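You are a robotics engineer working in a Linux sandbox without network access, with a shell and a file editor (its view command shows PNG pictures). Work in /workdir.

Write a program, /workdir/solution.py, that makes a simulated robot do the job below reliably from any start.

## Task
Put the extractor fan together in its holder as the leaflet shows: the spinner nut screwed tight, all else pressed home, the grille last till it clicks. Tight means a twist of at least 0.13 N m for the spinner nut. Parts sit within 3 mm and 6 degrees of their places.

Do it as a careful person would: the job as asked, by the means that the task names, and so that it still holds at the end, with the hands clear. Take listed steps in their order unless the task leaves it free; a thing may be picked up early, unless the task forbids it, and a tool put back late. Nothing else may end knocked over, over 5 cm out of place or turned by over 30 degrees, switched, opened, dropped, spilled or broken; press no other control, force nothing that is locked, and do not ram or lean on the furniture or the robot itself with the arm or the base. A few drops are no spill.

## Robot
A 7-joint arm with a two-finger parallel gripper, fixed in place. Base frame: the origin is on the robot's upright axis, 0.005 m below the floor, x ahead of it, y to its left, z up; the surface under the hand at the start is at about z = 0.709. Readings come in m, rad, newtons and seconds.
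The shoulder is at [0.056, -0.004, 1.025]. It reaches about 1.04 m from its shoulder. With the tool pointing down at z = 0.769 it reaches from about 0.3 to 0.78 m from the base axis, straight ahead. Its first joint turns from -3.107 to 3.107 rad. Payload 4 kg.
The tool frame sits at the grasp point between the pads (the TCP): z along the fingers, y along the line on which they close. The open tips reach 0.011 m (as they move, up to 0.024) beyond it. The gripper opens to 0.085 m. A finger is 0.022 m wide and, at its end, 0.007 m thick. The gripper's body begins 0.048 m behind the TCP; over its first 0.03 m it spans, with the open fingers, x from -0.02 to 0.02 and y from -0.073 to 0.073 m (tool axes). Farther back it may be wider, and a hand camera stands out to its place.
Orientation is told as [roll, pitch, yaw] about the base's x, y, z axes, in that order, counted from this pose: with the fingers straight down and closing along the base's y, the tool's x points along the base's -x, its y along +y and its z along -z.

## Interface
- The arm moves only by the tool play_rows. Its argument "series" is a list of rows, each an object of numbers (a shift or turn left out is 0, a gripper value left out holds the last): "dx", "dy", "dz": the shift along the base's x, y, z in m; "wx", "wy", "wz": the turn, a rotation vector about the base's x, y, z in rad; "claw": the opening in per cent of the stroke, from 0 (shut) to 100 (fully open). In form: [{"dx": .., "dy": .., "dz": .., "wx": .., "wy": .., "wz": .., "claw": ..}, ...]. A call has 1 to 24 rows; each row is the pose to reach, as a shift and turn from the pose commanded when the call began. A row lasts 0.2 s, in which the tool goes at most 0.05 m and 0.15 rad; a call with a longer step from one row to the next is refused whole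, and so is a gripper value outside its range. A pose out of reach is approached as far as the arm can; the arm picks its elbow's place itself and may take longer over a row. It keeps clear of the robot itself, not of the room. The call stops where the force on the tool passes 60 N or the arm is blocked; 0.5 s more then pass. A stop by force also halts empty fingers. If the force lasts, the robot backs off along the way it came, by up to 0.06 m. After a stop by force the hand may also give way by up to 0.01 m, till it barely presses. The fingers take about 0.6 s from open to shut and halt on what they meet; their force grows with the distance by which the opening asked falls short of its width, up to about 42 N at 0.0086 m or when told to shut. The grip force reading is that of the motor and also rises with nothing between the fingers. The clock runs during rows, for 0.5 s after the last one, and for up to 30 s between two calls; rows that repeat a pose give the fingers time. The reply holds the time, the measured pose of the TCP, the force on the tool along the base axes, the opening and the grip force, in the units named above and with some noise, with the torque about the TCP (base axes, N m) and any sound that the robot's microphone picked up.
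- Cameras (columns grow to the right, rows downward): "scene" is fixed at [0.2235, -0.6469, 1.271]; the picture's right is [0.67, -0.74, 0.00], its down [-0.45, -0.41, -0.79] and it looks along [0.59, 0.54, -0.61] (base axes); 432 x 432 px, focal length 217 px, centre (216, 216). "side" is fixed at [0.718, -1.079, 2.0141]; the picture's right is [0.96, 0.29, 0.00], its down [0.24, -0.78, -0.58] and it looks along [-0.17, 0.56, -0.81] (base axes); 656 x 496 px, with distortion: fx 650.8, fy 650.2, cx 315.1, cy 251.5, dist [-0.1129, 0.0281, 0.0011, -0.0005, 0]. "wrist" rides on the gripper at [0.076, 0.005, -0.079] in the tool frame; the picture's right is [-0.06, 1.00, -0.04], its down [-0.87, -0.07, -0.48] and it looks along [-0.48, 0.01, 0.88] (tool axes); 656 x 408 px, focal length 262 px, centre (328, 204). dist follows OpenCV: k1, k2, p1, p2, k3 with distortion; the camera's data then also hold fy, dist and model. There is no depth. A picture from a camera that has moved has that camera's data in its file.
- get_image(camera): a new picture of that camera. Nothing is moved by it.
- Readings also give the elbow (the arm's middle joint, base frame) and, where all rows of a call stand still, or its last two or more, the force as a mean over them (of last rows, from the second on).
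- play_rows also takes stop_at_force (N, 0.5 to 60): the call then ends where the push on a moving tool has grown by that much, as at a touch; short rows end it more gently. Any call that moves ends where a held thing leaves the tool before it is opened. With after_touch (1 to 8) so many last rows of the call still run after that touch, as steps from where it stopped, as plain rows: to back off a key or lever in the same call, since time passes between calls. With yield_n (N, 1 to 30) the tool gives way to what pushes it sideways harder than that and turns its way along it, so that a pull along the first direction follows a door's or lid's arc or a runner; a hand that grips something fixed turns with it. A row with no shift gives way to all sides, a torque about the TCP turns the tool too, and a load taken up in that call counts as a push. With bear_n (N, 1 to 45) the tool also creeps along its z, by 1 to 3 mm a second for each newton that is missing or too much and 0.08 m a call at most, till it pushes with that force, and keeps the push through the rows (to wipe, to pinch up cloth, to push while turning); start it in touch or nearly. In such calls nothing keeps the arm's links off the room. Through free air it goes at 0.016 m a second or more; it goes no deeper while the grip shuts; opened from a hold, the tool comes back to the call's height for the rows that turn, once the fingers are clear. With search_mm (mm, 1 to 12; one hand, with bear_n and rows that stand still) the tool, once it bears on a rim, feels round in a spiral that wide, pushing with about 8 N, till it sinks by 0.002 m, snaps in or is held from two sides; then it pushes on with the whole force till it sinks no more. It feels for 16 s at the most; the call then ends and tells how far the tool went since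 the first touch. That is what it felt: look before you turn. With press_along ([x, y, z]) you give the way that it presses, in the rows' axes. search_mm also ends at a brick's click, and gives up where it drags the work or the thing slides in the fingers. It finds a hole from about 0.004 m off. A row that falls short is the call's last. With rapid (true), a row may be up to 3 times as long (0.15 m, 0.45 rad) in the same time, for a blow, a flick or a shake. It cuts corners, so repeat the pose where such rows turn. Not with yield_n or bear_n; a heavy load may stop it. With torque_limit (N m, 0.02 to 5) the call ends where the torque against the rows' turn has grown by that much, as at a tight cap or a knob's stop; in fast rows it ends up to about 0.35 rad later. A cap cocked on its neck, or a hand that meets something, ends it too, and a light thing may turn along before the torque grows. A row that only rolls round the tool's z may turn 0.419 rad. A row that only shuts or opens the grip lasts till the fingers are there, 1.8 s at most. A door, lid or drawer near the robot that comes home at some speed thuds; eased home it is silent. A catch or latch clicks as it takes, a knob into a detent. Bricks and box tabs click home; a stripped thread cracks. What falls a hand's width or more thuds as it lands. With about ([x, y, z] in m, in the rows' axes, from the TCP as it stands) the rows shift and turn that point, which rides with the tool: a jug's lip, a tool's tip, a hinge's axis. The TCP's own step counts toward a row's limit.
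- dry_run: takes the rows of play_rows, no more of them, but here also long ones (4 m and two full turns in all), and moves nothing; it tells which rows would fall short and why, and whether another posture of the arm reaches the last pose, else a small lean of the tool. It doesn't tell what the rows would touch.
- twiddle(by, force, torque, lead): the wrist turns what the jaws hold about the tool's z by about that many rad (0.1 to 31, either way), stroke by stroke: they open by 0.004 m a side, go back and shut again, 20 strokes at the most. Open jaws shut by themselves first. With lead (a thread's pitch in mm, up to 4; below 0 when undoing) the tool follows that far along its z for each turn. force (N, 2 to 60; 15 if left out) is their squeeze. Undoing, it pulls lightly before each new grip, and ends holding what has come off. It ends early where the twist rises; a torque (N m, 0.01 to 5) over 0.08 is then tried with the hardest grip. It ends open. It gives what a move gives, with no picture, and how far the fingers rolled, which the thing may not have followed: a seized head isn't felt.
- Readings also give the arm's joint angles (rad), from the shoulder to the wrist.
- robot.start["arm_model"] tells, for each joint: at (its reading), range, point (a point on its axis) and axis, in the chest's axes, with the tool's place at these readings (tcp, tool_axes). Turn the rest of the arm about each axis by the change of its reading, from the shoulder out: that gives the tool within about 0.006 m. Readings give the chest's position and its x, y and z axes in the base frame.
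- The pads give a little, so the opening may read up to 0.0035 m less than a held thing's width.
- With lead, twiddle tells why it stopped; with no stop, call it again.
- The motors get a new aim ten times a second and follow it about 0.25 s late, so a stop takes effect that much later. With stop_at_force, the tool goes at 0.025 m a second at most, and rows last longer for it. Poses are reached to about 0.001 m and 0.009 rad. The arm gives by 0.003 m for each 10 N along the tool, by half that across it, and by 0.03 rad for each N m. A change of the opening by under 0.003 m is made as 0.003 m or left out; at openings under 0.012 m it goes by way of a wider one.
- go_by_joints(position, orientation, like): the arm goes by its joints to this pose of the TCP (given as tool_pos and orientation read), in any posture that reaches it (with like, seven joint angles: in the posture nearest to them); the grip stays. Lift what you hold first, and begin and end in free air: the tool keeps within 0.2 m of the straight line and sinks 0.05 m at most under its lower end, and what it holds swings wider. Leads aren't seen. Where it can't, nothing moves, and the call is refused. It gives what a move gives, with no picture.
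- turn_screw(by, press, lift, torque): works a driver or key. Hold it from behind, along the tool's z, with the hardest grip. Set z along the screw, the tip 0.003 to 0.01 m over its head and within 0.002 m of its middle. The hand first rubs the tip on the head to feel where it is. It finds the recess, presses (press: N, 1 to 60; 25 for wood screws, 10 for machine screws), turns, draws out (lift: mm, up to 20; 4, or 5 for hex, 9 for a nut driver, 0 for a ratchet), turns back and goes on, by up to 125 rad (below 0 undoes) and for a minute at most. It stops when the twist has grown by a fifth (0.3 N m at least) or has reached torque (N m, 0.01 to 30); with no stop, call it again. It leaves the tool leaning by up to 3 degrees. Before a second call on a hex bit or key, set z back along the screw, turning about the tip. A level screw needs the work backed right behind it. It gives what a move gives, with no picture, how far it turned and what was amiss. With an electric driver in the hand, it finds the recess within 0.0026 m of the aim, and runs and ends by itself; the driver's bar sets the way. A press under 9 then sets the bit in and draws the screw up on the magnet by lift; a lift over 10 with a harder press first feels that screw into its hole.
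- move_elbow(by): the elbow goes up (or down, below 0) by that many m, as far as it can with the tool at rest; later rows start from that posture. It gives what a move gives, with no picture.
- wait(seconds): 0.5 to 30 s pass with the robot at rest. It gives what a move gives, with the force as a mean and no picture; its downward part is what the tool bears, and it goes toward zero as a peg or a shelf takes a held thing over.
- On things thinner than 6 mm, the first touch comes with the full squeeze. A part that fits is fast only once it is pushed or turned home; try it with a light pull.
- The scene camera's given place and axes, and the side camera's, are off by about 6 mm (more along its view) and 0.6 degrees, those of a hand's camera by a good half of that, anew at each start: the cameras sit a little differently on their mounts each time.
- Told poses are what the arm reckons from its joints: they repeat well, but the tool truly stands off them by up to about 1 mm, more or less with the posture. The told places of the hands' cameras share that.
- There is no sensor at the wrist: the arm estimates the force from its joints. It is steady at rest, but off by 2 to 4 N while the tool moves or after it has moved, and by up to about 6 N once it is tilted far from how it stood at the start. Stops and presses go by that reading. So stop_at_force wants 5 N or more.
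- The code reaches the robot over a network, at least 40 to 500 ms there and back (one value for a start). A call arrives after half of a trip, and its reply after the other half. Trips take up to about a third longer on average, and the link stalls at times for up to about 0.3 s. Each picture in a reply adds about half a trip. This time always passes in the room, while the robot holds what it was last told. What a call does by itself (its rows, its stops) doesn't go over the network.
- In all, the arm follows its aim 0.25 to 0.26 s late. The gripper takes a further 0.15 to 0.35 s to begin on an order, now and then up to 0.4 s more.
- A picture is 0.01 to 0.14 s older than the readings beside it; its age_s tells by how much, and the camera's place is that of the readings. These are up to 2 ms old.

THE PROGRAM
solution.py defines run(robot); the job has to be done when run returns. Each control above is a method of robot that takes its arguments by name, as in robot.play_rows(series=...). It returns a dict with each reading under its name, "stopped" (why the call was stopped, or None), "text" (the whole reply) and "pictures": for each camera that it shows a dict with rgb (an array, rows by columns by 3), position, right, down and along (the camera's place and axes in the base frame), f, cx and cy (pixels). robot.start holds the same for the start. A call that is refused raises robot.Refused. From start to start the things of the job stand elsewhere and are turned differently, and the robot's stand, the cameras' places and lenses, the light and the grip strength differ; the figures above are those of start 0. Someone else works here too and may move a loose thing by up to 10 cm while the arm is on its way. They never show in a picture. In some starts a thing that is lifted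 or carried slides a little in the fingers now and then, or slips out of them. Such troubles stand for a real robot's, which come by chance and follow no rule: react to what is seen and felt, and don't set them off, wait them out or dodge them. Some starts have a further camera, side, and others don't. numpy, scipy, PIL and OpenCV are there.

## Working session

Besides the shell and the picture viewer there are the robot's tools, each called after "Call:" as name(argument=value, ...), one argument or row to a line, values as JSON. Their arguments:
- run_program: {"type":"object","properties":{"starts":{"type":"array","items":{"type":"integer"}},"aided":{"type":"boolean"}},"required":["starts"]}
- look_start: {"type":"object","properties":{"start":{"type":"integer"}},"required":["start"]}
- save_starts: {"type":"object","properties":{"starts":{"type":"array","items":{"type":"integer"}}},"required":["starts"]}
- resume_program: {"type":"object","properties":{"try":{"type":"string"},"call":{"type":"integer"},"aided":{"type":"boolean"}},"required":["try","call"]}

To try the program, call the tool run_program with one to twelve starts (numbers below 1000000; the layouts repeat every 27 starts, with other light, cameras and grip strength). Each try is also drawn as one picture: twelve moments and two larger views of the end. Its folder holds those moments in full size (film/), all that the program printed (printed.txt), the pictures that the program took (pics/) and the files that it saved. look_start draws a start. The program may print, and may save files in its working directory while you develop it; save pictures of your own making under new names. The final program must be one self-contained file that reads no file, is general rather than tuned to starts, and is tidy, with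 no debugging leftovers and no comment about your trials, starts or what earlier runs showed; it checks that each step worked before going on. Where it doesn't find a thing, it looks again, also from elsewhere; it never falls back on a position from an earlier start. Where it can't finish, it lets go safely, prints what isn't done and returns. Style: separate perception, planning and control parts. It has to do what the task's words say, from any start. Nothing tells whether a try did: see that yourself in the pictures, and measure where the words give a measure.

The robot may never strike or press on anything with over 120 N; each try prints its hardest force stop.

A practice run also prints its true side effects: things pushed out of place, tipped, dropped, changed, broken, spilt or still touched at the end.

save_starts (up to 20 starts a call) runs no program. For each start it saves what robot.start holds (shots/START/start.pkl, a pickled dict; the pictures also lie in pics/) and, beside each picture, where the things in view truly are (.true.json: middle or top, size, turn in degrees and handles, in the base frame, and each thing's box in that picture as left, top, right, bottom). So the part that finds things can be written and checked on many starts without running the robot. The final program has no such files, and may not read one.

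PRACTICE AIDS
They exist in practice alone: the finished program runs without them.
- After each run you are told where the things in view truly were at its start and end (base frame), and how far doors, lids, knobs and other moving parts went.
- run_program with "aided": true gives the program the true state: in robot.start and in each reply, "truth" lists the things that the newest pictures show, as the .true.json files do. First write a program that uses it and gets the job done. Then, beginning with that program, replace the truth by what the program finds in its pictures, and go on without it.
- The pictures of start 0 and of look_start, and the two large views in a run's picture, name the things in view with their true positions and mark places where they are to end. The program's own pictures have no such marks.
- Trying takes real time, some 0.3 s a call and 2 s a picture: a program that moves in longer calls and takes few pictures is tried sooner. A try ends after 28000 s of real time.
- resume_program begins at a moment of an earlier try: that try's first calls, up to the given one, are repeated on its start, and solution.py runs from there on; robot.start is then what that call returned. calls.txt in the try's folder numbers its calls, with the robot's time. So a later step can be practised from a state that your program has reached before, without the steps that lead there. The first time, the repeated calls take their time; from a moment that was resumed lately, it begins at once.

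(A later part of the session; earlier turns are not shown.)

```bash
cd /workdir && cat src/f_job.py
```

```text
# ======================================================================================
# The job
# ======================================================================================

TRIES = 16      # how often a part may be taken up


def slanted(towards, angle):
    """A line of sight that leans from straight down towards a level direction."""
    return np.sin(angle) * unit(towards * [1, 1, 0]) - np.cos(angle) * Z


class Scout:
    """Moves the camera about, and keeps the scene up to date."""

    def __init__(self, arm):
        self.arm, self.tuning = arm, Tuning()
        self.scene = self.planner = None
        self.overviews = []

    def look(self):
        return View(self.arm.picture(), self.arm.pose, self.arm.gap, self.tuning)

    def travel(self, target, load=None):
        self.arm.swing(self.planner.way(self.arm.joints, target, self.arm.gap, load), target)

    def look_at(self, target, direction, distance, yaws=None):
        self.travel(self.planner.viewpoint(target, direction, distance, self.arm.joints, yaws))
        return self.look()

    def retuned(self, views):
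        return [view.retuned(self.tuning) for view in views]

    def rebuild(self, housing, kit, error=np.eye(4)):
        """Set the scene up anew for a pose and scale of the housing and a further error of the camera."""
        self.tuning = Tuning(self.tuning.mount @ error)
        self.tuning = learn_colours(self.retuned(self.overviews), housing, kit)
        self.overviews = self.retuned(self.overviews)
        table = Table(housing, housing[2, 3] - PLATE_HEIGHT * kit.tall, map(copy, self.overviews))
        self.scene = Scene(kit, housing, table)
        self.planner = Planner(self.arm.kinematics, self.scene, self.arm.camera[:3, 3])

    def overlook(self, azimuth, radius, height):
        """Look down from there, or from as far out as the arm easily gets."""
        kinematics = self.arm.kinematics
        column = shift([*kinematics.shoulder[:2], height]) @ turn(Z * azimuth)
        for out in np.arange(radius, 0.3, -0.02):
            pose = column @ shift(out * X) @ tool_axes(np.pi, 0.4)
            if (posture := kinematics.posture(pose)) is not None:
                with suppress(Refusal):
                    self.arm.swing(kinematics.route(self.arm.joints, posture), pose)
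                break
        return self.look()

    def find_housing(self, height):
        """Sweep round at that height until the housing shows, then place it from two sides."""
        level = height - 0.28
        sweeps = (-0.3, -1.0, 0.4, 1.1), (1.5, 0.75, 0.05, -0.65, -1.5)
        for azimuths, radius in itertools.product(sweeps, (0.47, 0.37, 0.55)):
            for azimuth in azimuths:
                view = self.overlook(azimuth, radius, height)
                if (pixels := spot_housing(view, level)) is None:
                    continue
                offset = view.on_level(pixels, level).mean(0) - self.arm.kinematics.shoulder
                out = np.clip(norm(offset[:2]) - 0.09, 0.35, 0.55)
                self.overviews = [view] + [self.overlook(heading(offset) + aside / out, out, height) for aside in (-0.085, 0.085)]
                if found := triangulate_housing(self.overviews, level):
                    housing, wide, error = found
                    return self.rebuild(housing, Kit(wide, wide), error)
        raise Setback("the housing is nowhere to be seen")

    def survey(self, depth=-0.09):
        """Views of the table from end to end."""
        table = self.scene.table
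        return [self.look_at(apply(table.frame, (x, depth, 0)), -Z, 0.38) for x in (-0.44, -0.22, 0, 0.22, 0.44)]

    def touch(self, point, margin):
        """The height of the surface at about that point, as the shut fingertips feel it."""
        arm = self.arm
        pose = self.planner.poke(point, 0, arm.kinematics.azimuth(point) + np.pi + np.array([0, 0.7, -0.7, 1.5, -1.5]))
        above = lifted(pose, self.planner.travel_level - point[2])
        self.travel(above)
        arm.move_to(lifted(pose, margin))
        met = arm.feel_down(2 * margin)
        height = point[2] + arm.height - pose[2, 3]
        arm.move_to(above)
        if not met:
            raise Setback("the fingertips met no surface")
        return height

    def measure_workplace(self, height):
        """Find housing, table and camera error from views all round, and the heights by touch."""
        self.find_housing(height)
        self.overviews += self.survey()
        self.rebuild(self.scene.housing, self.scene.kit)
        middle, close = self.scene.housing[:3, 3], self.overviews[:3]
        for spin, pitch, distance in ((-2.2, 0, 0.19), (-1.1, 0.5, 0.14), (0, 0, 0.15), (1.1, -0.1, 0.19), (2.2, 0.4, 0.14)):
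            yaw = self.arm.kinematics.azimuth(middle) + np.pi + spin
            close.append(self.look_at(middle, tool_axes(yaw, pitch)[:3, :3] @ SIGHT, distance, [yaw]))
        if not (found := triangulate_housing(self.retuned(close), middle[2])):
            raise Setback("the housing is not where it seemed to be")
        housing, wide, error = found
        self.rebuild(housing, Kit(wide, wide), error)

        def fit(level_spread, tall_spread):
            self.rebuild(*calibrate(self.retuned(close), self.scene.housing, self.scene.kit, level_spread, tall_spread))

        fit(5 * MM, 0.1)
        housing, kit = self.scene.housing, self.scene.kit
        self.arm.set_gap(0)
        plate = self.touch(apply(housing, kit.metres((50, -55, 0))), 0.008)
        table = self.touch(self.planner.barest_spot(), 0.025)
        self.rebuild(lifted(housing, plate - housing[2, 3]), Kit(kit.wide, (plate - table) / PLATE_HEIGHT))
        fit(0.001 * MM, 0.00001)
        self.search(self.retuned(self.overviews[3:]))
        self.scene.map_backdrop()

    def explore(self):
        """Get to know the workplace, from another height after a setback."""
        for height in self.arm.height + np.array([0.02, 0.07, 0.0]):
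            try:
                return self.measure_workplace(height)
            except Setback as setback:
                print(f"workplace: {setback}")
                self.arm.set_gap(FULL_GAP)
                self.arm.move_by(max(0.0, height - self.arm.height) * Z)
                self.tuning = Tuning()
        raise Impasse("the housing could not be made out")

    def search(self, views):
        """Find the parts that are missing in the views."""
        for part in SEARCH_ORDER:
            if part not in self.scene.poses() and (pose := search_part(part, views, self.scene)) is not None:
                self.scene.loose[part] = pose

    def review(self, view):
        """Follow the loose parts that the view shows to be no longer where they were."""
        scene, view = self.scene, view.behind([self.scene.holder_cloud(0)])
        for part, pose in scene.loose.items():
            if has_moved(part, scene.kit, view, pose, 8 * MM):
                found = search_part(part, [view], scene, scene.place(part, pose))
                scene.loose[part] = pose if found is None else found

    def guesses(self, part):
        """Poses at which to look for a part: where it was, then by turns on the table and on the larger things."""
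        scene = self.scene
        for depth, perch in ((None, None), (-0.14, scene.housing), (0, scene.loose.get(GRILLE)), (-0.2, scene.housing)):
            if depth is not None:
                self.search(self.survey(depth))
            if part in scene.loose:
                yield scene.loose.pop(part)
            if perch is not None:
                yield lifted(perch, 0.01)

    def inspect(self, part):
        """Find out exactly how the part lies. Returns the views of it."""
        scene = self.scene
        self.arm.set_gap(FULL_GAP)
        for pose in self.guesses(part):
            if not scene.on_table(part, pose):
                pose, views = self.look_all_round(part, scene.place(part, pose))
            if pose is not None and scene.on_table(part, pose):
                pose, views = self.look_on_table(part, scene.place(part, pose))
            if pose is not None:
                scene.loose[part] = pose
                return views
        raise Impasse(f"the {part.name} is nowhere to be seen")

    def look_all_round(self, part, place):
        """The pose, or None, of a part that fell near a place, and the views of it."""
        scene = self.scene
        target = np.array([*place[:2], scene.housing[2, 3]])
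        sides = [turn(Z * (heading(self.arm.pose[:, 0]) + k * np.pi / 2))[:3, 0] for k in range(4)]
        views = [self.look_at(target, slanted(side, 0.45), 0.17 + 1.2 * scene.kit.span(part)) for side in sides]
        return search_fallen(part, views, scene, place), views

    def sights(self, part, pose):
        """Lines of sight along which to make sure how a part lies: at faces that may be marked, then all round."""
        place = pose[:3, 3]
        inwards = heading(self.scene.housing[:3, 3] - place + 0.2 * (place - self.arm.kinematics.shoulder))
        faces = [pose[:3, :3] @ normal for normal in MARKED.get(part, ())]
        return ([slanted(face, 0.75) for face in faces if abs(face[2]) < 0.5]
                + [slanted(turn(Z * (inwards + aside))[:3, 0], 0.55) for aside in (0, 2.1, -2.1)])

    def look_on_table(self, part, place):
        """The pose, or None, of a part that lies on the table near a place, and the views of it."""
        scene, kit = self.scene, self.scene.kit
        view = self.look_at(place, -Z, 0.26)
        self.review(view)
        if (pose := search_part(part, [view], scene, place)) is None:
            return None, []
        views, tried = [view.behind([scene.holder_cloud(0)])], [Z]
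        while sights := [sight for sight in self.sights(part, pose) if norm(tried - sight).min() > 0.5]:
            tried.append(sights[0])
            view = self.look_at(apply(pose, kit.middle(part)), sights[0], max(0.2, 2.3 * kit.span(part)))
            views.append(view.behind([scene.holder_cloud(0)]))
            pose, score = find_pose(part, kit, views, scene.place(part, pose))
            if any(has_moved(part, kit, view, pose, 4 * MM) for view in views) and len(views) > 2:
                scene.loose[part] = pose
                raise Setback("it moved while being looked at, or does not lie flat")
            if part in MARKED:
                plain = marked_face(part, scene, views, pose)[0] > 0.14
            else:
                plain = part in (MOTOR, CAPACITOR) or flips_needed(pose) == 0
            if plain and score > GOOD_LIKENESS:
                break
        return right_way_up(part, scene, views, pose) if part in MARKED else pose, views


class Fitter:
    """Takes the parts, stands them up where needed, and fits them."""

    def __init__(self, arm, scout):
        self.arm, self.scout, self.scene, self.planner = arm, scout, scout.scene, scout.planner
        self.kit = self.scene.kit
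        self.gripped = None     # the part's pose in the tool frame when it was taken ...
        self.held = None        # ... and when it was last seen, or None if the hand is empty

    def install(self, part):
        """Bring the part home, trying afresh after setbacks."""
        scene, move, presses = self.scene, None, 0
        for _ in range(TRIES):
            try:
                views = self.scout.inspect(part)
                if scene.in_mouth(part, scene.loose[part]) and (part is NUT or presses < 2):
                    presses += 1
                    return self.fit_in_place(part)
                move = self.planner.next_move(part)
                self.take_hold(part, move, views)
                self.arm.move_by(HOVER * Z, step=0.015)
                if move.mounts:
                    return self.mount(part, move)
                self.put_down(part, move.target)
            except Setback as setback:
                print(f"{part.name}: {setback}")
                self.let_go(part, move)
        raise Impasse(f"the {part.name} could not be fitted")

    def take_hold(self, part, move, views=()):
        """Come down round the part, after a last look at it, and shut the fingers."""
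        arm, scene = self.arm, self.scene
        pose = scene.loose[part]
        arm.set_gap(move.opening)
        self.scout.travel(lifted(pose @ move.approach, HOVER))
        if scene.on_table(part, pose):
            view = self.scout.look().behind([scene.holder_cloud(0)])
            if has_moved(part, self.kit, view, pose, 3 * MM):
                raise Setback("it is no longer where it was")
            pose, _ = refine_pose(part, self.kit, [*views, view], pose)
        tool = pose @ move.approach
        try:
            arm.move_to(tool, step=0.005, stop_at_force=10)
            arm.expect_at(tool, 3 * MM)
            arm.grip(move.width)
        except Setback:
            self.planner.failed_grips.append(tool)
            raise
        del scene.loose[part]
        self.held = shift(apply(inverse(arm.pose), tool[:3, 3]) * [1, 0, 1]) @ inverse(move.hold)
        if move.mounts:
            self.held = track_held(part, self.kit, self.scout.look(), self.held, on_table=True)
        self.gripped = self.held

    def carry(self, part, target, rise):
        """Bring the part over the target pose, and see how it sits in the fingers there. Returns the view."""
        load = apply(self.held, self.kit.shape(part).edges[0][::3])
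        self.scout.travel(lifted(target @ inverse(self.held), rise), load)
        view = self.scout.look()
        self.held = track_held(part, self.kit, view, self.gripped)
        return view

    def put_down(self, part, target):
        arm = self.arm
        self.carry(part, target, HOVER)
        arm.move_to(lifted(target @ inverse(self.held), 0.03), step=0.015)
        if not arm.feel_down(0.022, force=8, step=0.005):
            arm.feel_down(0.0085)
        self.scene.loose[part] = target
        self.release(0.014, HOVER)

    def release(self, play, rise):
        self.held = None
        self.arm.set_gap(self.arm.gap + play)
        self.arm.move_by(rise * Z, step=0.02)

    def let_go(self, part, move):
        """Get the hand empty and clear after a setback, and note where to look for the part."""
        arm, scene = self.arm, self.scene
        if arm.held_gap:
            with suppress(Setback):
                arm.move_by(self.headroom(part) * Z, step=0.015)
                targets = self.planner.set_downs(part, move.target, inverse(self.held), move.width, arm.pose)
                if (target := next(targets, None)) is not None:
                    self.put_down(part, target)
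        if arm.held_gap:
            arm.held_gap = None
            arm.feel_down(arm.height - scene.table.level, force=8, step=0.005)
        if self.held is not None:
            scene.loose[part] = arm.pose @ self.held
        self.release(0.007, self.headroom(part))
        scene.doubt(part)

    def headroom(self, part):
        """How far the hand has to rise to be clear of the fan with that part in it."""
        top = self.scene.seat(part)[2, 3] + part.height * self.kit.tall
        return max(0.0, max(self.planner.travel_level, top + 0.01) + 0.03 - self.arm.height)

    def mount(self, part, move):
        arm, scene = self.arm, self.scene
        seat = inverse(scene.housing) @ move.target
        for _ in range(3):
            home = self.line_up(part, seat)
            arm.sounds.clear()
            if self.screw_on(home) if part is NUT else self.push_in(part, home):
                break
            arm.move_by(0.015 * Z, step=0.005)
        else:
            raise Setback("it did not find its way in")
        scene.loose[part] = scene.seat(part)
        self.release(0.007, self.headroom(part))
        self.finish(part, arm.heard_snap())

    def fit_in_place(self, part):
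        """Bring home a part that stands in the mouth of its seat."""
        if part is NUT:
            seat, loose = self.scene.seat(NUT), self.scene.loose
            loose[NUT] = lifted(seat, max(0.0, loose[NUT][2, 3] - seat[2, 3]))
            move = self.planner.next_move(NUT)
            self.take_hold(NUT, move)
            self.screw_on(seat @ move.hold)
            self.release(0.007, self.headroom(NUT))
        self.finish(part, snapped=False)

    def line_up(self, part, seat):
        """Hold the part just over the mouth of its seat. Returns the tool's pose for when it is home."""
        arm, scene, planner = self.arm, self.scene, self.planner
        target = scene.housing @ seat
        view = self.carry(part, target, planner.travel_level - target[2, 3])
        if part is not GRILLE:
            scene.housing = track_housing(scene, view, [apply(arm.pose @ self.held, self.kit.shape(part).corners)])
        home = scene.housing @ seat @ inverse(self.held)
        askew = norm(self.held[:2, 3]) > 1.5 * MM or angle_between(self.held[:3, 2], -Z) > 0.05
        in_reach = arm.kinematics.slack(home) > -4 * MM
        if (part is NUT and askew) or not (in_reach and planner.hand_fits(lifted(home, 1.5 * MM), arm.gap, scene.poses())):
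            raise Setback("it has slid too far in the fingers")
        above = lifted(home, part.entry * self.kit.tall + 4 * MM)
        arm.move_to(above, step=0.012)
        arm.settle_at(above)
        arm.expect_at(above)
        return home

    def push_in(self, part, home):
        """Feel the part into its seat and press it home. Tells whether it found its way in."""
        arm, unloaded = self.arm, self.arm.force
        mouth = home[2, 3] + part.entry * self.kit.tall
        inside = home[2, 3] + 3.5 * MM if part is GRILLE else mouth - 2 * MM    # the grille can rock on a rim

        def goes_in(trial_force):
            """A tight seat yields a little to the trial force, a rim does not."""
            arm.press_down(7, unloaded)
            first = arm.height
            arm.press_down(trial_force, unloaded)
            if arm.height < max(first - 0.5 * MM, inside):
                arm.press_hard(unloaded)
            last = arm.height
            arm.ease_off(unloaded)
            return arm.heard_snap() or last < inside

        arm.feel_down(arm.height - home[2, 3] + MM, force=7)
        if (part is not GRILLE or arm.height < inside) and goes_in(21):
            return True
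        arm.feel_round(12, 4)
        arm.ease_off(unloaded)
        return arm.heard_snap() or (norm((arm.pose - home)[:2, 3]) < 6 * MM and goes_in(30))

    def screw_on(self, home):
        """Spin the nut down its thread, and tighten it with a last firm stroke."""
        arm = self.arm
        arm.feel_down(arm.height - home[2, 3] + MM)
        arm.held_gap = None
        for _ in range(6):
            arm.call("twiddle", by=25, force=20, torque=0.2, lead=THREAD_PITCH)
            if arm.stopped:
                break
        if abs(arm.height - home[2, 3]) > 6 * MM:
            raise Setback("it did not run down its thread")
        arm.move_to(shift(home[:3, 3]) @ tool_axes(heading(-arm.pose[:, 0])))
        arm.grip(NUT.hold_width * self.kit.wide)
        arm.held_gap = None
        if not arm.move_by(rotvec=-0.9 * Z, turn_step=0.04, torque_limit=0.45):
            raise Setback("it did not get tight")
        return True

    def finish(self, part, snapped):
        """Make sure that a part in its seat is home, and note it as fitted."""
        self.scene.loose[part] = self.scene.seat(part)
        if not snapped:
            self.press_on_top(part)
        del self.scene.loose[part]
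        self.scene.fitted.append(part)

    def press_on_top(self, part):
        """Press a part home with the fingertips, and check how high it stands then."""
        arm = self.arm
        gap = 0.012 if part is IMPELLER else 0.0
        top = apply(self.scene.seat(part), self.kit.metres((0, 0, part.height)))
        pose = self.planner.poke(top, gap, (heading(-arm.pose[:, 0]), arm.kinematics.azimuth(top) + np.pi))
        rise = part.entry * self.kit.tall + 8 * MM
        arm.sounds.clear()
        arm.set_gap(gap)
        self.scout.travel(lifted(pose, max(rise, self.planner.travel_level - top[2])))
        arm.move_to(lifted(pose, rise), step=0.012)
        unloaded = arm.force
        arm.feel_down(rise + 6 * MM)
        if part is not NUT:
            arm.press_hard(unloaded)
        proud = arm.height - pose[2, 3]
        arm.ease_off(unloaded)
        arm.move_by(self.headroom(part) * Z, step=0.02)
        if abs(proud) > 2 * MM and not arm.heard_snap():
            raise Setback(f"its top is {proud / MM:.1f} mm off")


def run(robot):
    arm = Arm(robot)
    scout = Scout(arm)
    try:
        scout.explore()
        fitter = Fitter(arm, scout)
        for part in LEAFLET_ORDER:
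            fitter.install(part)
        arm.move_by(0.05 * Z)
    except (Impasse, Setback) as reason:
        fitted = scout.scene.fitted if scout.scene else []
        missing = ", ".join(part.name for part in LEAFLET_ORDER if part not in fitted)
        print(f"Stopped, as {reason}. Not fitted: {missing}")
    else:
        print("The fan is assembled.")
```

```bash
cd /workdir && cat src/c3_parts.py
```

```text
# ======================================================================================
# Perception: the loose parts
# ======================================================================================

UPRIGHT, ON_SIDE, ON_END, ON_HEAD = np.eye(4), turn(X * np.pi / 2), turn(Y * np.pi / 2), turn(X * np.pi)
MARKED = {TIMER: (Y, -Y, Z, -Z), TERMINAL: (Y, -Y, Z, -Z), SENSOR: (Z, -Z)}     # which face is the top, only a mark tells
SEARCH_ORDER = (GRILLE, IMPELLER, TIMER, TERMINAL, NUT, MOTOR, CAPACITOR, SENSOR)
FAIR_LIKENESS, GOOD_LIKENESS = 0.25, 0.38


@dataclass
class Scene:
    """What is known of the workplace."""
    kit: Kit
    housing: np.ndarray
    table: Table
    loose: dict = field(default_factory=dict)
    fitted: list = field(default_factory=list)

    def __post_init__(self):
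        self.map_backdrop()

    def seat(self, part):
        return self.housing @ self.kit.seat(part)

    def holder_cloud(self, depth):
        return apply(self.housing, np.vstack(self.kit.block(HOLDER_HALF, HOLDER_HALF, -depth, 0).rings()))

    def poses(self):
        return {**self.loose, **{part: self.seat(part) for part in self.fitted}}

    def cloud(self, part):
        return apply(self.poses()[part], self.kit.shape(part).corners)

    def place(self, part, pose):
        """The spot on the table under the part's middle."""
        return np.array([*apply(pose, self.kit.middle(part))[:2], self.table.level])

    def map_backdrop(self):
        """Take whatever large thing hides the table behind the holder, like the leaflet, as a steep slope."""
        table = self.table
        blind = ~table.bare & (apply(inverse(table.frame), table.cells)[..., 1] > HOLDER_HALF * self.kit.wide)
        if GRILLE in self.loose:
            blind &= self.kit.shape(GRILLE).distance(apply(inverse(self.loose[GRILLE]), table.cells)) > 0.012
        blind = grown(grown(blind, -9), 10)
        self.backdrop = np.minimum(2.2 * table.CELL * np.cumsum(blind, 0), 0.42) * blind

    def on_table(self, part, pose):
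        distance, angle = apart(pose, self.kit.resting(part, levelled(part, pose), self.place(part, pose)))
        return distance < MM and angle < 0.03

    def doubt(self, part):
        """Note that a loose part may lie anyhow, about where it was."""
        if part in self.loose:
            self.loose[part] = lifted(self.loose[part], 0.01)

    def in_mouth(self, part, pose):
        """Whether the part stands in its seat or right on its mouth."""
        pose, middle = inverse(self.seat(part)) @ pose, self.kit.middle(part)
        *aside, proud = apply(pose, middle) - middle
        twist = wrap(heading(pose[:, 0]), 2 * np.pi / part.symmetry) if part.symmetry else 0
        straight = abs(twist) < 0.1 and angle_between(pose[:3, 2], Z) < 0.2
        return straight and norm(aside) < 3 * MM and proud < part.entry * self.kit.tall + 3 * MM

    def in_sight(self, points, eye, part):
        """Whether no other thing stands between points on that part and the eye."""
        rays = points[:, None] + unit(eye - points)[:, None] * np.arange(0.004, 0.15, 0.004)[:, None]
        others = {other: pose for other, pose in self.poses().items() if other is not part}
        return self.distance(rays, others).min() > 1.5 * MM

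    def distance(self, points, poses):
        """Each point's distance, up to 3 cm, from table, housing and parts at the poses."""
        room = np.minimum(points[..., 2] - self.table.level, 0.03)
        for shape, pose in [(self.kit.housing, self.housing)] + [(self.kit.shape(part), poses[part]) for part in poses]:
            local = (points - pose[:3, 3]) @ pose[:3, :3]
            near = ((local > shape.corners.min(0) - 0.03) & (local < shape.corners.max(0) + 0.03)).all(-1)
            if near.any():
                room[near] = np.minimum(room[near], shape.distance(local[near]))
        return room


def likely_places(part, views, scene):
    """Spots on the table with a patch of the part's colour and about its size, the best first."""
    table, kit = scene.table, scene.kit
    covers = [scene.holder_cloud(PLATE_HEIGHT)] + [scene.cloud(other) for other in scene.loose if other is not part]
    cells = table.cells + 1.4 * kit.middle(part)
    tinted, seen = 0, 0
    for view in views:
        clear, pixels = view.behind(covers).clear, view.pixels(cells)
        tint = view.tints[part.colours[0]] + 0.2 * (part is MOTOR) * view.tints["pale"]
        tinted, seen = tinted + sample(tint * clear, pixels), seen + sample(clear, pixels)
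    share = np.float32(tinted / np.maximum(seen, 1) * grown(table.top, -2))
    if part is not GRILLE:
        share[scene.backdrop > 0.04] = 0
    size = (0.5 if part is GRILLE else 0.3) * kit.span(part) / table.CELL
    score = cv2.GaussianBlur(share, (0, 0), size) - cv2.GaussianBlur(share, (0, 0), 2.5 * size)
    score *= np.minimum(cv2.GaussianBlur(np.float32(table.bare), (0, 0), 2.5 * size + 3) / 0.45, 1) ** 2
    peaks = (score == cv2.dilate(score, np.ones((9, 9)))) & (score > 0.03)
    return table.cells[peaks][np.argsort(-score[peaks])]


def rests_of(part, kit):
    """The ways a part can lie, each with the turn after which it looks the same."""
    if part is GRILLE:
        return [(UPRIGHT, np.pi / 2)]
    if part is IMPELLER:
        return [(UPRIGHT, np.pi / 3), (ON_HEAD, np.pi / 3)]
    if part.symmetry:
        return [(UPRIGHT, np.pi), (ON_SIDE, np.pi), (ON_END, np.pi)]
    rests = [(UPRIGHT, 0), (ON_HEAD, 0), (ON_SIDE, np.pi), (ON_SIDE @ ON_HEAD, np.pi)]
    if part is NUT:
        rests.append((turn(X * np.arctan2(6 * kit.tall, -5.6 * kit.wide)), 2 * np.pi))
    return rests


def likeness(part, kit, views, pose, offsets=np.zeros((1, 3))):
    """From 0 to 1, how much the views look like the part at the pose shifted by each offset."""
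    shape = kit.shape(part)
    edges, paint, spill = ([np.zeros((1, len(offsets)))] for _ in range(3))
    for view in views:
        to_camera = view.to_camera @ pose

        def at(points, aside=0):
            moved = view.flatten(apply(to_camera, points)[:, None] + offsets @ view.camera[:3, :3]) + aside
            moved = np.clip(np.rint(moved), 0, np.array(view.clear.shape[::-1]) - 1).astype(int)
            return moved[..., 1], moved[..., 0]

        points, pixels, normals = view.outline(shape, to_camera)
        if len(points) < 8:
            continue
        directions = np.rint(np.arctan2(normals[:, 1], normals[:, 0]) * 8 / np.pi).astype(int) % 8
        on_shaft = points[:, 2] > 2.1 * kit.middle(part)[2]     # thin, but all that tells the motor's ends apart
        edges.append(np.repeat(view.edginess[(directions[:, None], *at(points))], 1 + 3 * on_shaft, 0))
        beside = view.clear & ~grown(view.silhouette(shape.solids, pose), 2)
        for aside in (4 * normals, -4 * normals):
            outside = sample(beside, pixels + aside) > 0.5
            spill.append(view.tints[part.colours[0]][at(points[outside], aside[outside, None])])
        points, numbers = shape.visible_skin(inverse(to_camera)[:3, 3])
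        colours = np.take(part.colours, numbers, mode="clip")
        if part in MARKED:
            colours = np.where(points[:, 2] > 1.9 * kit.middle(part)[2], "marked", colours)
        shown = view.shows(view.pixels(apply(pose, points)))
        paint += [view.tints[colour][at(points[shown & (colours == colour)])] for colour in set(colours)]
    edges, paint, spill = (np.vstack(shares).mean(0) for shares in (edges, paint, spill))
    return edges * (0.1 + 0.9 * paint) * (1 - 0.6 * spill)


def find_pose(part, kit, views, place, rounds=3):
    """The best fitting pose of the part resting near a place, and its likeness."""
    reach = max(13.5 * MM, 0.2 * kit.span(part))
    steps = np.arange(-reach, reach + MM, 1.5 * MM)
    offsets = np.array([(x, y, 0) for x in steps for y in steps])
    fits = []
    for rest, period in rests_of(part, kit):
        yaws = np.arange(0, period + 1e-6, min(4.5 * MM / kit.span(part), 0.25))
        poses = [kit.resting(part, turn(Z * yaw) @ rest, place) for yaw in yaws]
        scores = np.array([likeness(part, kit, views, pose, offsets) for pose in poses])
        best_yaw, best_offset = np.unravel_index(scores.argmax(), scores.shape)
        fits.append(refine_pose(part, kit, views, shift(offsets[best_offset]) @ poses[best_yaw]))
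    pose, score = max(fits, key=lambda fit: fit[1])
    found = np.array([*apply(pose, kit.middle(part))[:2], place[2]])
    if rounds > 1 and norm(found - place) > 9 * MM:
        return find_pose(part, kit, views, found, rounds - 1)
    return pose, score


def refine_pose(part, kit, views, pose):
    """Slide and turn a resting part onto its edges in the views. Returns the pose and its likeness."""
    def moved(guess):
        return shift([*guess[:2], 0]) @ turned(pose, Z * guess[2], apply(pose, kit.middle(part)))

    spinning = part in (MOTOR, NUT, SENSOR) and abs(pose[2, 2]) > 0.5
    guess, _ = fit_edges(views, kit.shape(part), lambda guess, view: view.to_camera @ moved(guess),
                         (3 * MM, 3 * MM, 1e-6 if spinning else 0.1), (3, 2, 1.5))
    return moved(guess), float(likeness(part, kit, views, moved(guess))[0])


def has_moved(part, kit, view, pose, tolerance):
    """Whether the view shows enough of the part's place to tell that it is not there."""
    if view.share_shown(kit.shape(part), pose) < 0.6:
        return False
    seen, score = refine_pose(part, kit, [view], pose)
    return score < 0.6 * FAIR_LIKENESS or norm(apply(seen, kit.middle(part)) - apply(pose, kit.middle(part))) > tolerance


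def marking(part, scene, view, pose, normal):
    """How strongly a face shows a label, screws or a pale dot, or None if the view misses that face."""
    half = scene.kit.metres(part.body) / 2
    centre = scene.kit.middle(part) + normal * half
    if unit(view.eye - apply(pose, centre)) @ pose[:3, :3] @ normal < 0.42:
        return None
    strip = apply(pose, [[centre + half * (along * X + across * np.cross(normal, X)) for across in (-0.25, 0, 0.25)]
                         for along in np.linspace(-0.8, 0.8, 33)])
    pixels = view.pixels(strip)
    if not (view.shows(pixels).all() and scene.in_sight(np.vstack(strip), view.eye, part)):
        return None
    if part is SENSOR:
        return 0.25 * float(sample(view.tints["pale"], pixels[10:23]).mean())
    colours = sample(view.smooth, pixels).mean(1)
    trend = np.polynomial.polynomial.polyvander(np.linspace(-1, 1, len(colours)), 1)
    ripple = colours - trend @ np.linalg.lstsq(trend, colours, rcond=None)[0]
    return float(norm(ripple.std(0)) / (colours.mean() + 25))


def search_part(part, views, scene, expected=None):
    """The pose of a part on the table, or None. It is sought at and round the expected place, or else anywhere."""
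    places = likely_places(part, views, scene)
    if expected is not None:
        places = [expected, *places[norm(places - expected) < 0.2]]
    best, best_score = None, FAIR_LIKENESS
    for place in places[:6]:
        showing = [view.behind([scene.holder_cloud(0)]) for view in views if view.shows(view.pixels([place]))[0]]
        nearest = sorted(showing, key=lambda view: norm(view.eye - place))[:3]
        pose, score = find_pose(part, scene.kit, nearest, place)
        score *= min(1, 2 * sum(view.share_shown(scene.kit.shape(part), pose) for view in nearest))
        if score > best_score:
            best, best_score = pose, score
        if best_score > GOOD_LIKENESS:
            break
    return best


def likely_perches(part, views, scene, place):
    """Points in the air round a place that have the part's colour from all sides, the best first."""
    across = np.arange(-0.16, 0.16, Table.CELL)
    points = place + np.stack(np.meshgrid(across, across, np.arange(0, 0.16, Table.CELL)), -1)
    colour = "slotted" if part is GRILLE else part.colours[0]
    tinted = sum(view.values(view.tints[colour] & view.clear, points) for view in views)
    share = (tinted / np.maximum(sum(view.values(view.clear, points) for view in views), 3)) ** 3
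    room = scene.distance(points, scene.poses())
    size = 0.3 * scene.kit.span(part) / Table.CELL
    score = gaussian_filter(share * (room > 2 * MM), (size, size, min(size, 2)))
    peaks = (score == maximum_filter(score, 7)) & (score > 0.02)
    return points[peaks][np.argsort(-score[peaks])]


def anchor_of(part, kit):
    """The point of a part round which its telling colour lies."""
    return kit.middle(part) * (2 if part is GRILLE else 1)


def find_askew(part, kit, views, poses):
    """The best fitting pose of the part near any of those, free to shift and turn every way, and its likeness."""
    chance, anchor, span = np.random.default_rng(0), anchor_of(part, kit), kit.span(part)
    grid = np.array(list(itertools.product(range(-2, 3), range(-2, 3), range(-6, 7, 2))))

    def placed(pose, offsets):
        scores = likeness(part, kit, views, pose, offsets)
        return shift(offsets[scores.argmax()]) @ pose, scores.max()

    def refined(pose):
        def moved(guess):
            return pose @ shift(anchor) @ nudge(guess) @ shift(-anchor)

        guess, _ = fit_edges(views, kit.shape(part), lambda guess, view: view.to_camera @ moved(guess),
                             [0.1 * span] * 3 + [0.1] * 3, np.geomspace(2 + 100 * span, 1.5, 5))
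        return placed(moved(guess), np.zeros((1, 3)))

    for step, count, wobble in ((2 * MM + span / 40, 16, 0.3), (1.5 * MM, 10, 0.12), (MM, 4, 0)):
        best = sorted((placed(pose, step * grid) for pose in poses), key=lambda fit: -fit[1])[:count]
        best += [refined(pose) for pose, _ in best[:4]]
        poses = [turned(pose, chance.normal(0, spread, 3), apply(pose, anchor))
                 for pose, _ in best for spread in np.linspace(0, wobble, 7)]
    return max(best, key=lambda fit: fit[1])


def search_fallen(part, views, scene, place):
    """The pose of a part that fell near a place: on the table, into its seat, or on something. None if unseen."""
    kit = scene.kit
    attitudes = Rotation.from_quat(np.random.default_rng(0).normal(size=(3000, 4))).as_matrix()
    attitudes = [axes for axes in attitudes if part is not GRILLE or axes[2, 2] > 0.75][:300]
    seated = [lifted(scene.seat(part), proud * kit.tall) @ turn(Z * spin)
              for proud in np.arange(0, part.entry + 5, 8) for spin in np.arange(0, 1.1, 0.15)]
    tumbled = [[frame(axes, point - axes @ anchor_of(part, kit)) for axes in attitudes]
               for point in likely_perches(part, views, scene, place)[:3]]
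    best = search_part(part, views, scene, place)
    best_score = 1.2 * max(FAIR_LIKENESS, 0 if best is None else likeness(part, kit, views, best)[0])
    for poses in tumbled[:1] + [seated] + tumbled[1:]:
        if best_score > 0.55:
            break
        pose, score = find_askew(part, kit, views, poses)
        room = scene.distance(apply(pose, kit.shape(part).corners), scene.poses()).min()
        if score > best_score and room > -4 * MM:
            best, best_score = pose, score
    if best is not None and part in PLUG_INS and best[2, 2] < -0.5:
        return best @ shift(2 * kit.middle(part)) @ ON_HEAD
    return best


def marked_face(part, scene, views, pose):
    """The face that most likely is marked: the marking's strength, and the face's normal.

    A face that no view shows counts as faintly marked, the one on the table least so.
    """
    faces = []
    for normal in MARKED[part]:
        strengths = [mark for view in views if (mark := marking(part, scene, view, pose, normal)) is not None]
        faces.append((np.mean(strengths) if strengths else 0.07 + 0.015 * pose[2, :3] @ normal, normal))
    return max(faces, key=lambda face: face[0])


def right_way_up(part, scene, views, pose):
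    """The part's pose with its z out of the marked face."""
    _, normal = marked_face(part, scene, views, pose)
    attitude = pose @ frame(np.c_[X, np.cross(normal, X), normal])
    return refine_pose(part, scene.kit, views, scene.kit.resting(part, attitude, scene.place(part, pose)))[0]


def track_held(part, kit, view, held, on_table=False):
    """The pose in the tool frame of a part between the pads. Once lifted, it mostly slides downwards."""
    down = unit(-view.tool[2, :3] * [1, 0, 1])
    pads = frame(np.c_[np.cross(Y, down), Y, down], (tip_reach(view.gap) - 0.006) * Z)
    spins = part in (GRILLE, IMPELLER)      # held by a round hub
    twist = 0.02 if spins else 0.001

    def slid(motion, pose):
        return pads @ nudge(motion) @ inverse(pads) @ pose

    def refined(pose, spread):
        to_camera = view.to_camera @ view.tool
        motion, _ = fit_edges([view], kit.shape(part), lambda guess, _: to_camera @ slid(guess, pose), spread)
        return slid(motion, pose)

    if on_table:
        return refined(held, [(0.3 if part is GRILLE else 2) * MM, 0.1 * MM, 0.01 * MM, 0.001, 0.001, twist])
    slides = np.array([(x, 0, z) for x in np.arange(-6, 6.1) for z in np.arange(-4, 12.1, 0.5)]) * MM
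    twists = np.arange(-0.24, 0.25, 0.02 if part is GRILLE else 0.04) if spins else [0]
    turns = np.array(list(itertools.product([0], np.arange(-0.42, 0.43, 0.06), twists)))
    poses = [slid([0, 0, 0, *rotvec], held) for rotvec in turns]
    offsets = slides @ pads[:3, :3].T
    scores = np.array([likeness(part, kit, [view], view.tool @ pose, offsets @ view.tool[:3, :3].T) for pose in poses])
    odd_slides = np.minimum(0.35 * abs(slides[:, 0]) / MM, 0.7) + np.interp(slides[:, 2] / MM, (-2, 0, 2), (0.5, 0, 0.15))
    odd_turns = np.minimum(10 * abs(turns), 1) @ (0, 0.6, 0.15)
    best_turn, best_slide = np.unravel_index((scores / (1 + odd_slides + odd_turns[:, None])).argmax(), scores.shape)
    return refined(shift(offsets[best_slide]) @ poses[best_turn], [0.1 * MM, 0.1 * MM, MM, 0.001, 0.005, twist])


def track_housing(scene, view, covers=()):
    """The housing's pose by a view; it has some play in its holder."""
    view = view.behind([*covers, *(scene.cloud(part) for part in scene.fitted)])

    def moved(guess):
        return scene.housing @ shift([*guess[:2], 0]) @ turn(Z * guess[2])

    guess, support = fit_edges([view], scene.kit.housing, lambda guess, _: view.to_camera @ moved(guess), (0.3 * MM, 0.3 * MM, 0.003))
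    return moved(guess) if support > 0.45 else scene.housing
```

```bash
cd /workdir && cat dev/sec.sh dev/trace.py dev/replay.py dev/rep.py; bash dev/sec.sh 025_start161 96 125 | cut -c1-330
```

```text
#!/bin/bash
# sec.sh run from to : trace lines between two call numbers
awk -v a=$2 -v b=$3 '{ if (match($0,/^   \.[0-9]+/)) n=substr($0,5,RLENGTH-4)+0; if (n>=a && n<=b) print }' /workdir/runs/$1*/trace.txt | sed -e "s/'stop_at_force'/saf/; s/'d': //; s/, /,/g; s/\.0\([],]\)/\1/g; s/-0\([],]\)/0\1/g; s/^ *//"


# ---------------- dev trace (not part of the final program) ----------------
import pickle as _pk, time as _tm, traceback as _tb
_NAME={MOTOR:'fan motor',IMPELLER:'impeller',NUT:'spinner nut',TIMER:'timer module',TERMINAL:'terminal block',CAPACITOR:'capacitor',SENSOR:'humidity sensor',GRILLE:'front grille'}
import builtins as _b
_F=[None]
def print(*a):
    _b.print(*a,file=_F[0],flush=True)
_LOG=[]; _S=dict(part=None,truth={})
def _r(x,k=1,n=1): return np.round(np.asarray(x,float)*k,n).tolist()
class _Tap:
    def __init__(s,robot): s.r=robot; s.start=robot.start; s.Refused=robot.Refused
    def __getattr__(s,name):
        def f(**kw):
            try: d=getattr(s.r,name)(**kw)
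            except s.Refused as e: _LOG.append((name,kw,str(e))); print('   .%d'%len(_LOG),name,'REFUSED',e); raise
            _LOG.append((name,kw,d)); n=len(_LOG)
            if name=='get_image':
                t=[t for t in d.get('truth',[]) if t['name']==_NAME.get(_S['part'])]
                a=_S['scout'].arm; print('   .%d pic'%n,*[(x['centre'],x['yaw'],x['tilt'])+(('inhand',_r(apply(inverse(a.pose),x['centre']),1e3,0)) if a.held_gap else ()) for x in t])
            else:
                o={k:v for k,v in kw.items() if k not in('series','position','orientation','like')}
                if 'series' in kw: l=kw['series'][-1]; o['d']=_r([l.get(k,0) for k in('dx','dy','dz')],1e3)
                print('   .%d'%n,name[:4],o or '','t%.0f'%d['time'],_r(d['tool_pos'],1e3),_r(d['orientation'],1,2),'F',_r(d['force'],1,0),'g%.1f'%(d['finger_gap']*1e3),(d['stopped'] or '').replace('the force on the tool changed by as much as was asked','F').replace('stopped in ','').split('; the commanded')[0][:150],*re.findall('rolled: .*',d['text']),*re.findall('heard: .*',d['text']))
            return d
        return f
def _wrap(owner,name,before=None,after=None):
    old=getattr(owner,name) if owner else globals()[name]
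    def f(*a,**k):
        if before: before(*a,**k)
        r=old(*a,**k)
        if after: after(r,*a,**k)
        return r
    setattr(owner,name,f) if owner else globals().__setitem__(name,f)
def _inst(s,part): _S['part']=part; print('==',part.name,'call',len(_LOG),'cpu %.0f'%_tm.process_time())
_wrap(Fitter,'install',_inst)
_wrap(Scout,'measure_workplace',None,lambda r,s,h:print('SCENE',_r(s.scene.housing[:3,3],1e3),_r(heading(s.scene.housing[:,0]),57.3),_r([s.scene.kit.wide,s.scene.kit.tall],1e3,3),'zt',_r(s.scene.table.level,1e3),'mount',_r(s.tuning.mount[:3,3],1e3),'missing',[p.name for p in LEAFLET_ORDER if p not in s.scene.loose]))
_wrap(Planner,'next_move',None,lambda m,s,p,*a:print(' PLAN',_r(apply(s.scene.loose[p],s.scene.kit.metres((0,0,p.height/2))),1e3),'flips',flips_needed(s.scene.loose[p]),'mount' if m.mounts else ('to',_r(m.target[:2,3],1e3,0),flips_needed(m.target)),'pitch',_r(angle_between((s.scene.loose[p]@m.approach)[:3,2],-Z),57.3,0),'w',_r([m.width,m.opening],1e3)))
_wrap(None,'track_held',None,lambda r,p,k,v,h,**kw:print(' HELD d',_r(apply(r,k.middle(p))-apply(h,k.middle(p)),1e3),_r(rotvec_of(r@inverse(h)),57.3),'l%.2f'%likeness(p,k,[v],v.tool@r)[0]))
_wrap(None,'track_housing',None,lambda r,s,*a:print(' HOUSE d',_r((r-s.housing)[:2,3],1e3),_r(rotvec_of(r@inverse(s.housing))[2],57.3,2)))
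_wrap(None,'marked_face',None,lambda r,p,k,vs,pose:print(' MARK',[(_r(pose[2,:3]@n,1,0),[round(m,3) for v in vs if (m:=marking(p,k,v,pose,n)) is not None]) for n in MARKED[p]]))
_wrap(None,'has_moved',None,lambda r,p,k,v,pose,*a:r and print(' MOVED',p.name,'s%.2f'%refine_pose(p,k,[v],pose)[1]))
_wrap(Fitter,'push_in',lambda s,p,h:print(' HOME',_r(h[:3,3],1e3),'mouth',_r(p.entry*s.kit.tall,1e3)))
_wrap(Fitter,'screw_on',lambda s,h:print(' HOME',_r(h[:3,3],1e3)))
_wrap(Fitter,'press_on_top',lambda s,p:print(' PRESS',p.name,'tcp expected',_r(s.scene.seat(p)[2,3]+p.height*s.kit.tall+tip_reach(0)-PAD_GIVE,1e3)))
_EV=[]
def _ev(fn,p,v,pose,out,**k):
    sc=_S['scout'].scene; t=v.tuning
    _EV.append(dict(fn=fn,n=next(i+1 for i,l in enumerate(_LOG) if l[0]=='get_image' and l[2]['pictures']['wrist'] is v.picture),part=p and p.name,tool=v.tool,gap=v.gap,tuning=(t.mount,t.white,t.table),kit=(sc.kit.wide,sc.kit.tall),housing=sc.housing,zt=sc.table.level,fitted=[q.name for q in sc.fitted],loose={q.name:x for q,x in sc.loose.items()},pose=pose,out=out,**k))
_wrap(Scout,'explore',lambda s:_S.update(scout=s))
def _n(v): return next(i+1 for i,l in enumerate(_LOG) if l[0]=='get_image' and l[2]['pictures']['wrist'] is v.picture)
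def _fallen(r,p,vs,sc,place):
    _ev('fallen',p,vs[0],place,r,views=[(_n(v),v.tool,v.gap) for v in vs],table=dict(level=sc.table.level,frame=sc.table.frame,bare=sc.table.bare,empty=sc.table.empty,top=sc.table.top))
    t=[t for l in _LOG[_n(vs[0])-1:] if l[0]=='get_image' for t in l[2].get('truth',[]) if t['name']==_NAME[p]][-1:]
    c=None if r is None else apply(r,sc.kit.metres((0,0,p.height/2)))
    print('FALLEN',p.name,None if r is None else (_r(apply(inverse(sc.housing),c),1e3,0),_r(angle_between(r[:3,2],Z),57.3,0),'s%.2f'%likeness(p,sc.kit,vs,r)[0],'table' if sc.on_table(p,r) else 'mouth' if sc.in_mouth(p,r) else 'askew'),*[('true',_r(apply(inverse(sc.housing),x['centre']),1e3,0),x['tilt']) for x in t])
_wrap(None,'search_fallen',None,_fallen)
_wrap(None,'track_held',None,lambda r,p,k,v,h,**kw:_ev('held',p,v,h,(r,1),**kw))
_wrap(None,'track_housing',None,lambda r,s,v,*a:_ev('house',_S['part'],v,None,r))
_wrap(None,'has_moved',None,lambda r,p,k,v,pose,*a:_ev('moved',p,v,pose,r,tol=a[0]))
_run=run
def run(robot):
    if type(robot).__name__!='Replay': _F[0]=open('trace.txt','w')
    try: _run(_Tap(robot))
    except Exception: print(_tb.format_exc())
    print('END calls',len(_LOG),'cpu %.0f'%_tm.process_time(),'mem',__import__('resource').getrusage(0).ru_maxrss//1000)
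    if type(robot).__name__!='Replay': _pk.dump((dict(robot.start),_LOG),open('log.pkl','wb'))
    _pk.dump(_EV,open(robot.dir+'/events.pkl' if type(robot).__name__=='Replay' else 'events.pkl','wb'))
"""replay a run's log through the current (or the run's own) program; raises Stop at call n"""
import pickle,glob,sys,types,numpy as np
class Stop(BaseException): pass
class Replay:
    class Refused(Exception): pass
    def __init__(s,run,upto=10**9):
        s.dir=glob.glob(f'/workdir/runs/{run}*')[0]
        s.start,s.log=pickle.load(open(s.dir+'/log.pkl','rb')); s.i=0; s.upto=min(upto,len(s.log))
    def __getattr__(s,name):
        def f(**kw):
            if s.i>=s.upto: raise Stop()
            n,k,d=s.log[s.i]; s.i+=1
            if n!=name: print('DIVERGED at',s.i,n,name); raise Stop()
            if isinstance(d,str): raise s.Refused(d)
            return d
        return f
def frames(mod,run,upto):
    """run mod.run up to the call; returns dict function name -> locals, and the Replay"""
    r=Replay(run,upto); out={}
    try: mod.run(r)
    except Stop:
        tb=sys.exc_info()[2]
        while tb: out[tb.tb_frame.f_code.co_name]=tb.tb_frame.f_locals; tb=tb.tb_next
    return out,r
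def own(run):
    """the run's own program as a module, without its trace"""
    d=glob.glob(f'/workdir/runs/{run}*')[0]; m=types.ModuleType('own'); sys.modules['own']=m
    exec(compile(open(d+'/solution.py').read().split('# ---------------- dev trace')[0],d+'/solution.py','exec'),m.__dict__); return m
#!/usr/bin/env python3
"""summary of the traces of the given run dirs"""
import sys,re,glob,pickle,numpy as np
for d in sorted(sum([glob.glob(f'/workdir/runs/{a}*') for a in sys.argv[1:]],[])):
    try: L=open(d+'/trace.txt').read().split('\n')
    except FileNotFoundError: print(d,'no trace'); continue
    out=[];notes=[];cur=None;n=0;t=0
    for l in L:
        if m:=re.match(r'   \.(\d+)',l): n=int(m[1]); t=(re.findall(r' t(\d+) ',l) or [t])[0]
        if l.startswith('=='): out.append(l.split()[1][:3]+':')
        elif l.startswith(' PLAN'): out[-1]+='M' if 'mount' in l else 'r'
        elif l.startswith(' PRESS'): out[-1]+='P'
        elif l.startswith('   .'):
            if out:
                if 'search_mm' in l: out[-1]+='s'
                if ' twid' in l: out[-1]+='t'
                if 'snap' in l.split('heard')[-1] and 'heard' in l: out[-1]+='!'
            if 'REFUSED' in l: notes.append(f'.{n} refused')
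            if 'heard' in l and re.sub('snap|[, ]','',l.split('heard:')[1]): notes.append(f'.{n} heard'+l.split('heard:')[1])
        elif l.startswith('SCENE'):
            if 'missing []' not in l: notes.append(l[l.index('missing'):])
        elif l and not l.startswith((' HELD',' HOUSE',' MARK',' MOVED',' HOME','END','The fan',' ~')): notes.append(f'.{n} '+l.replace('; trying again','')[:150])
    print(d.split('/')[-1],'OK ' if 'The fan is assembled.' in L else 'BAD',f't{t} n{n}',L[-2].split('calls')[-1].split(' ',2)[-1],' '.join(out))
    for x in [x for x in notes if "let go" not in x and "DROP" not in x][:int(__import__("os").environ.get("N",10))]: print("   ",re.sub(r"\.0\b|[']","",x).replace(", ",","))
.96 play {[3,-1,12.2]} t201 [519.6,-129.1,992.4] [0,0,2.9] F [-1,-1,9] g6.4 
.97 play {[0.7,-0.2,3.1]} t202 [519.7,-129.1,992.4] [0,0,2.9] F [-2,-1,5] g6.4 
.98 play {[0,0,0]} t204 [519.5,-129,992.5] [0,0,2.9] F [-1,-1,1] g12.7 
.99 play {[0,0,80.7]} t205 [519.4,-128.8,1070.8] [0,0,2.9] F [-1,2,1] g12.7 
== impeller call 99 cpu 29
.100 play {[0,0,0]} t207 [519.4,-128.7,1070.4] [0,0,2.9] F [-1,2,1] g85.3 
.101 go_b  t215 [329.2,-119.4,1065.5] [0,0.3,0.52] F [0,1,0] g85.3 
.102 pic ([0.297,-0.147,0.928],-57,0)
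.103 go_by_joints REFUSED it found no way there; nothing moved
.104 go_b  t218 [296.4,-129.5,1057.9] [0.01,0.04,0.28] F [0,-2,0] g85.3 
.105 go_by_joints REFUSED it found no way there; nothing moved
.106 go_b  t219 [285.1,-132.8,1056.6] [0.01,-0.08,0.15] F [0,-2,1] g85.3 
.107 go_by_joints REFUSED it found no way there; nothing moved
.108 go_b  t220 [281.2,-136.2,1056] [0,-0.14,0.08] F [-1,-1,1] g85.3 
.109 go_by_joints REFUSED it found no way there; nothing moved
impeller: go_by_joints was refused: it found no way there; nothing moved
.110 play {[0,0,0]} t221 [281.2,-136.1,1056] [0,-0.14,0.08] F [-1,-1,1] g85.3 
.111 play {[0,0,17.1]} t222 [280.9,-135.9,1073.5] [0,-0.14,0.08] F [-2,0,0] g85.3 
.112 play {[0,0,0]} t223 [281,-135.9,1072.9] [0,-0.14,0.08] F [-2,0,1] g85.3 
.113 go_b  t229 [318.6,270.7,1181.4] [0,0.4,-2.62] F [0,-1,1] g85.3 
.114 pic ([0.297,-0.147,0.928],-57,0)
.115 go_b  t232 [339.3,81.1,1185.7] [0,0.3,-3.14] F [0,0,1] g85.3 
.116 pic ([0.297,-0.147,0.928],-57,0)
.117 go_b  t234 [349.7,-112.7,1185.7] [0,0.3,2.35] F [-1,2,2] g85.3 
.118 pic ([0.297,-0.147,0.928],-57,0)
.119 go_b  t236 [361.9,-294.3,1180.8] [0,0.4,1.83] F [-1,2,2] g85.3 
.120 pic ([0.297,-0.147,0.928],-57,0)
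.121 go_b  t239 [383.1,-509.5,1181.3] [0,0.4,1.57] F [-2,2,2] g85.3 
.122 pic ([0.297,-0.147,0.928],-57,0)
.123 go_b  t247 [322.1,-112.7,1065.8] [0,0.3,0.79] F [-1,-1,1] g85.3 
.124 pic ([0.297,-0.147,0.928],-57,0)
.125 go_by_joints REFUSED it found no way there; nothing moved
```

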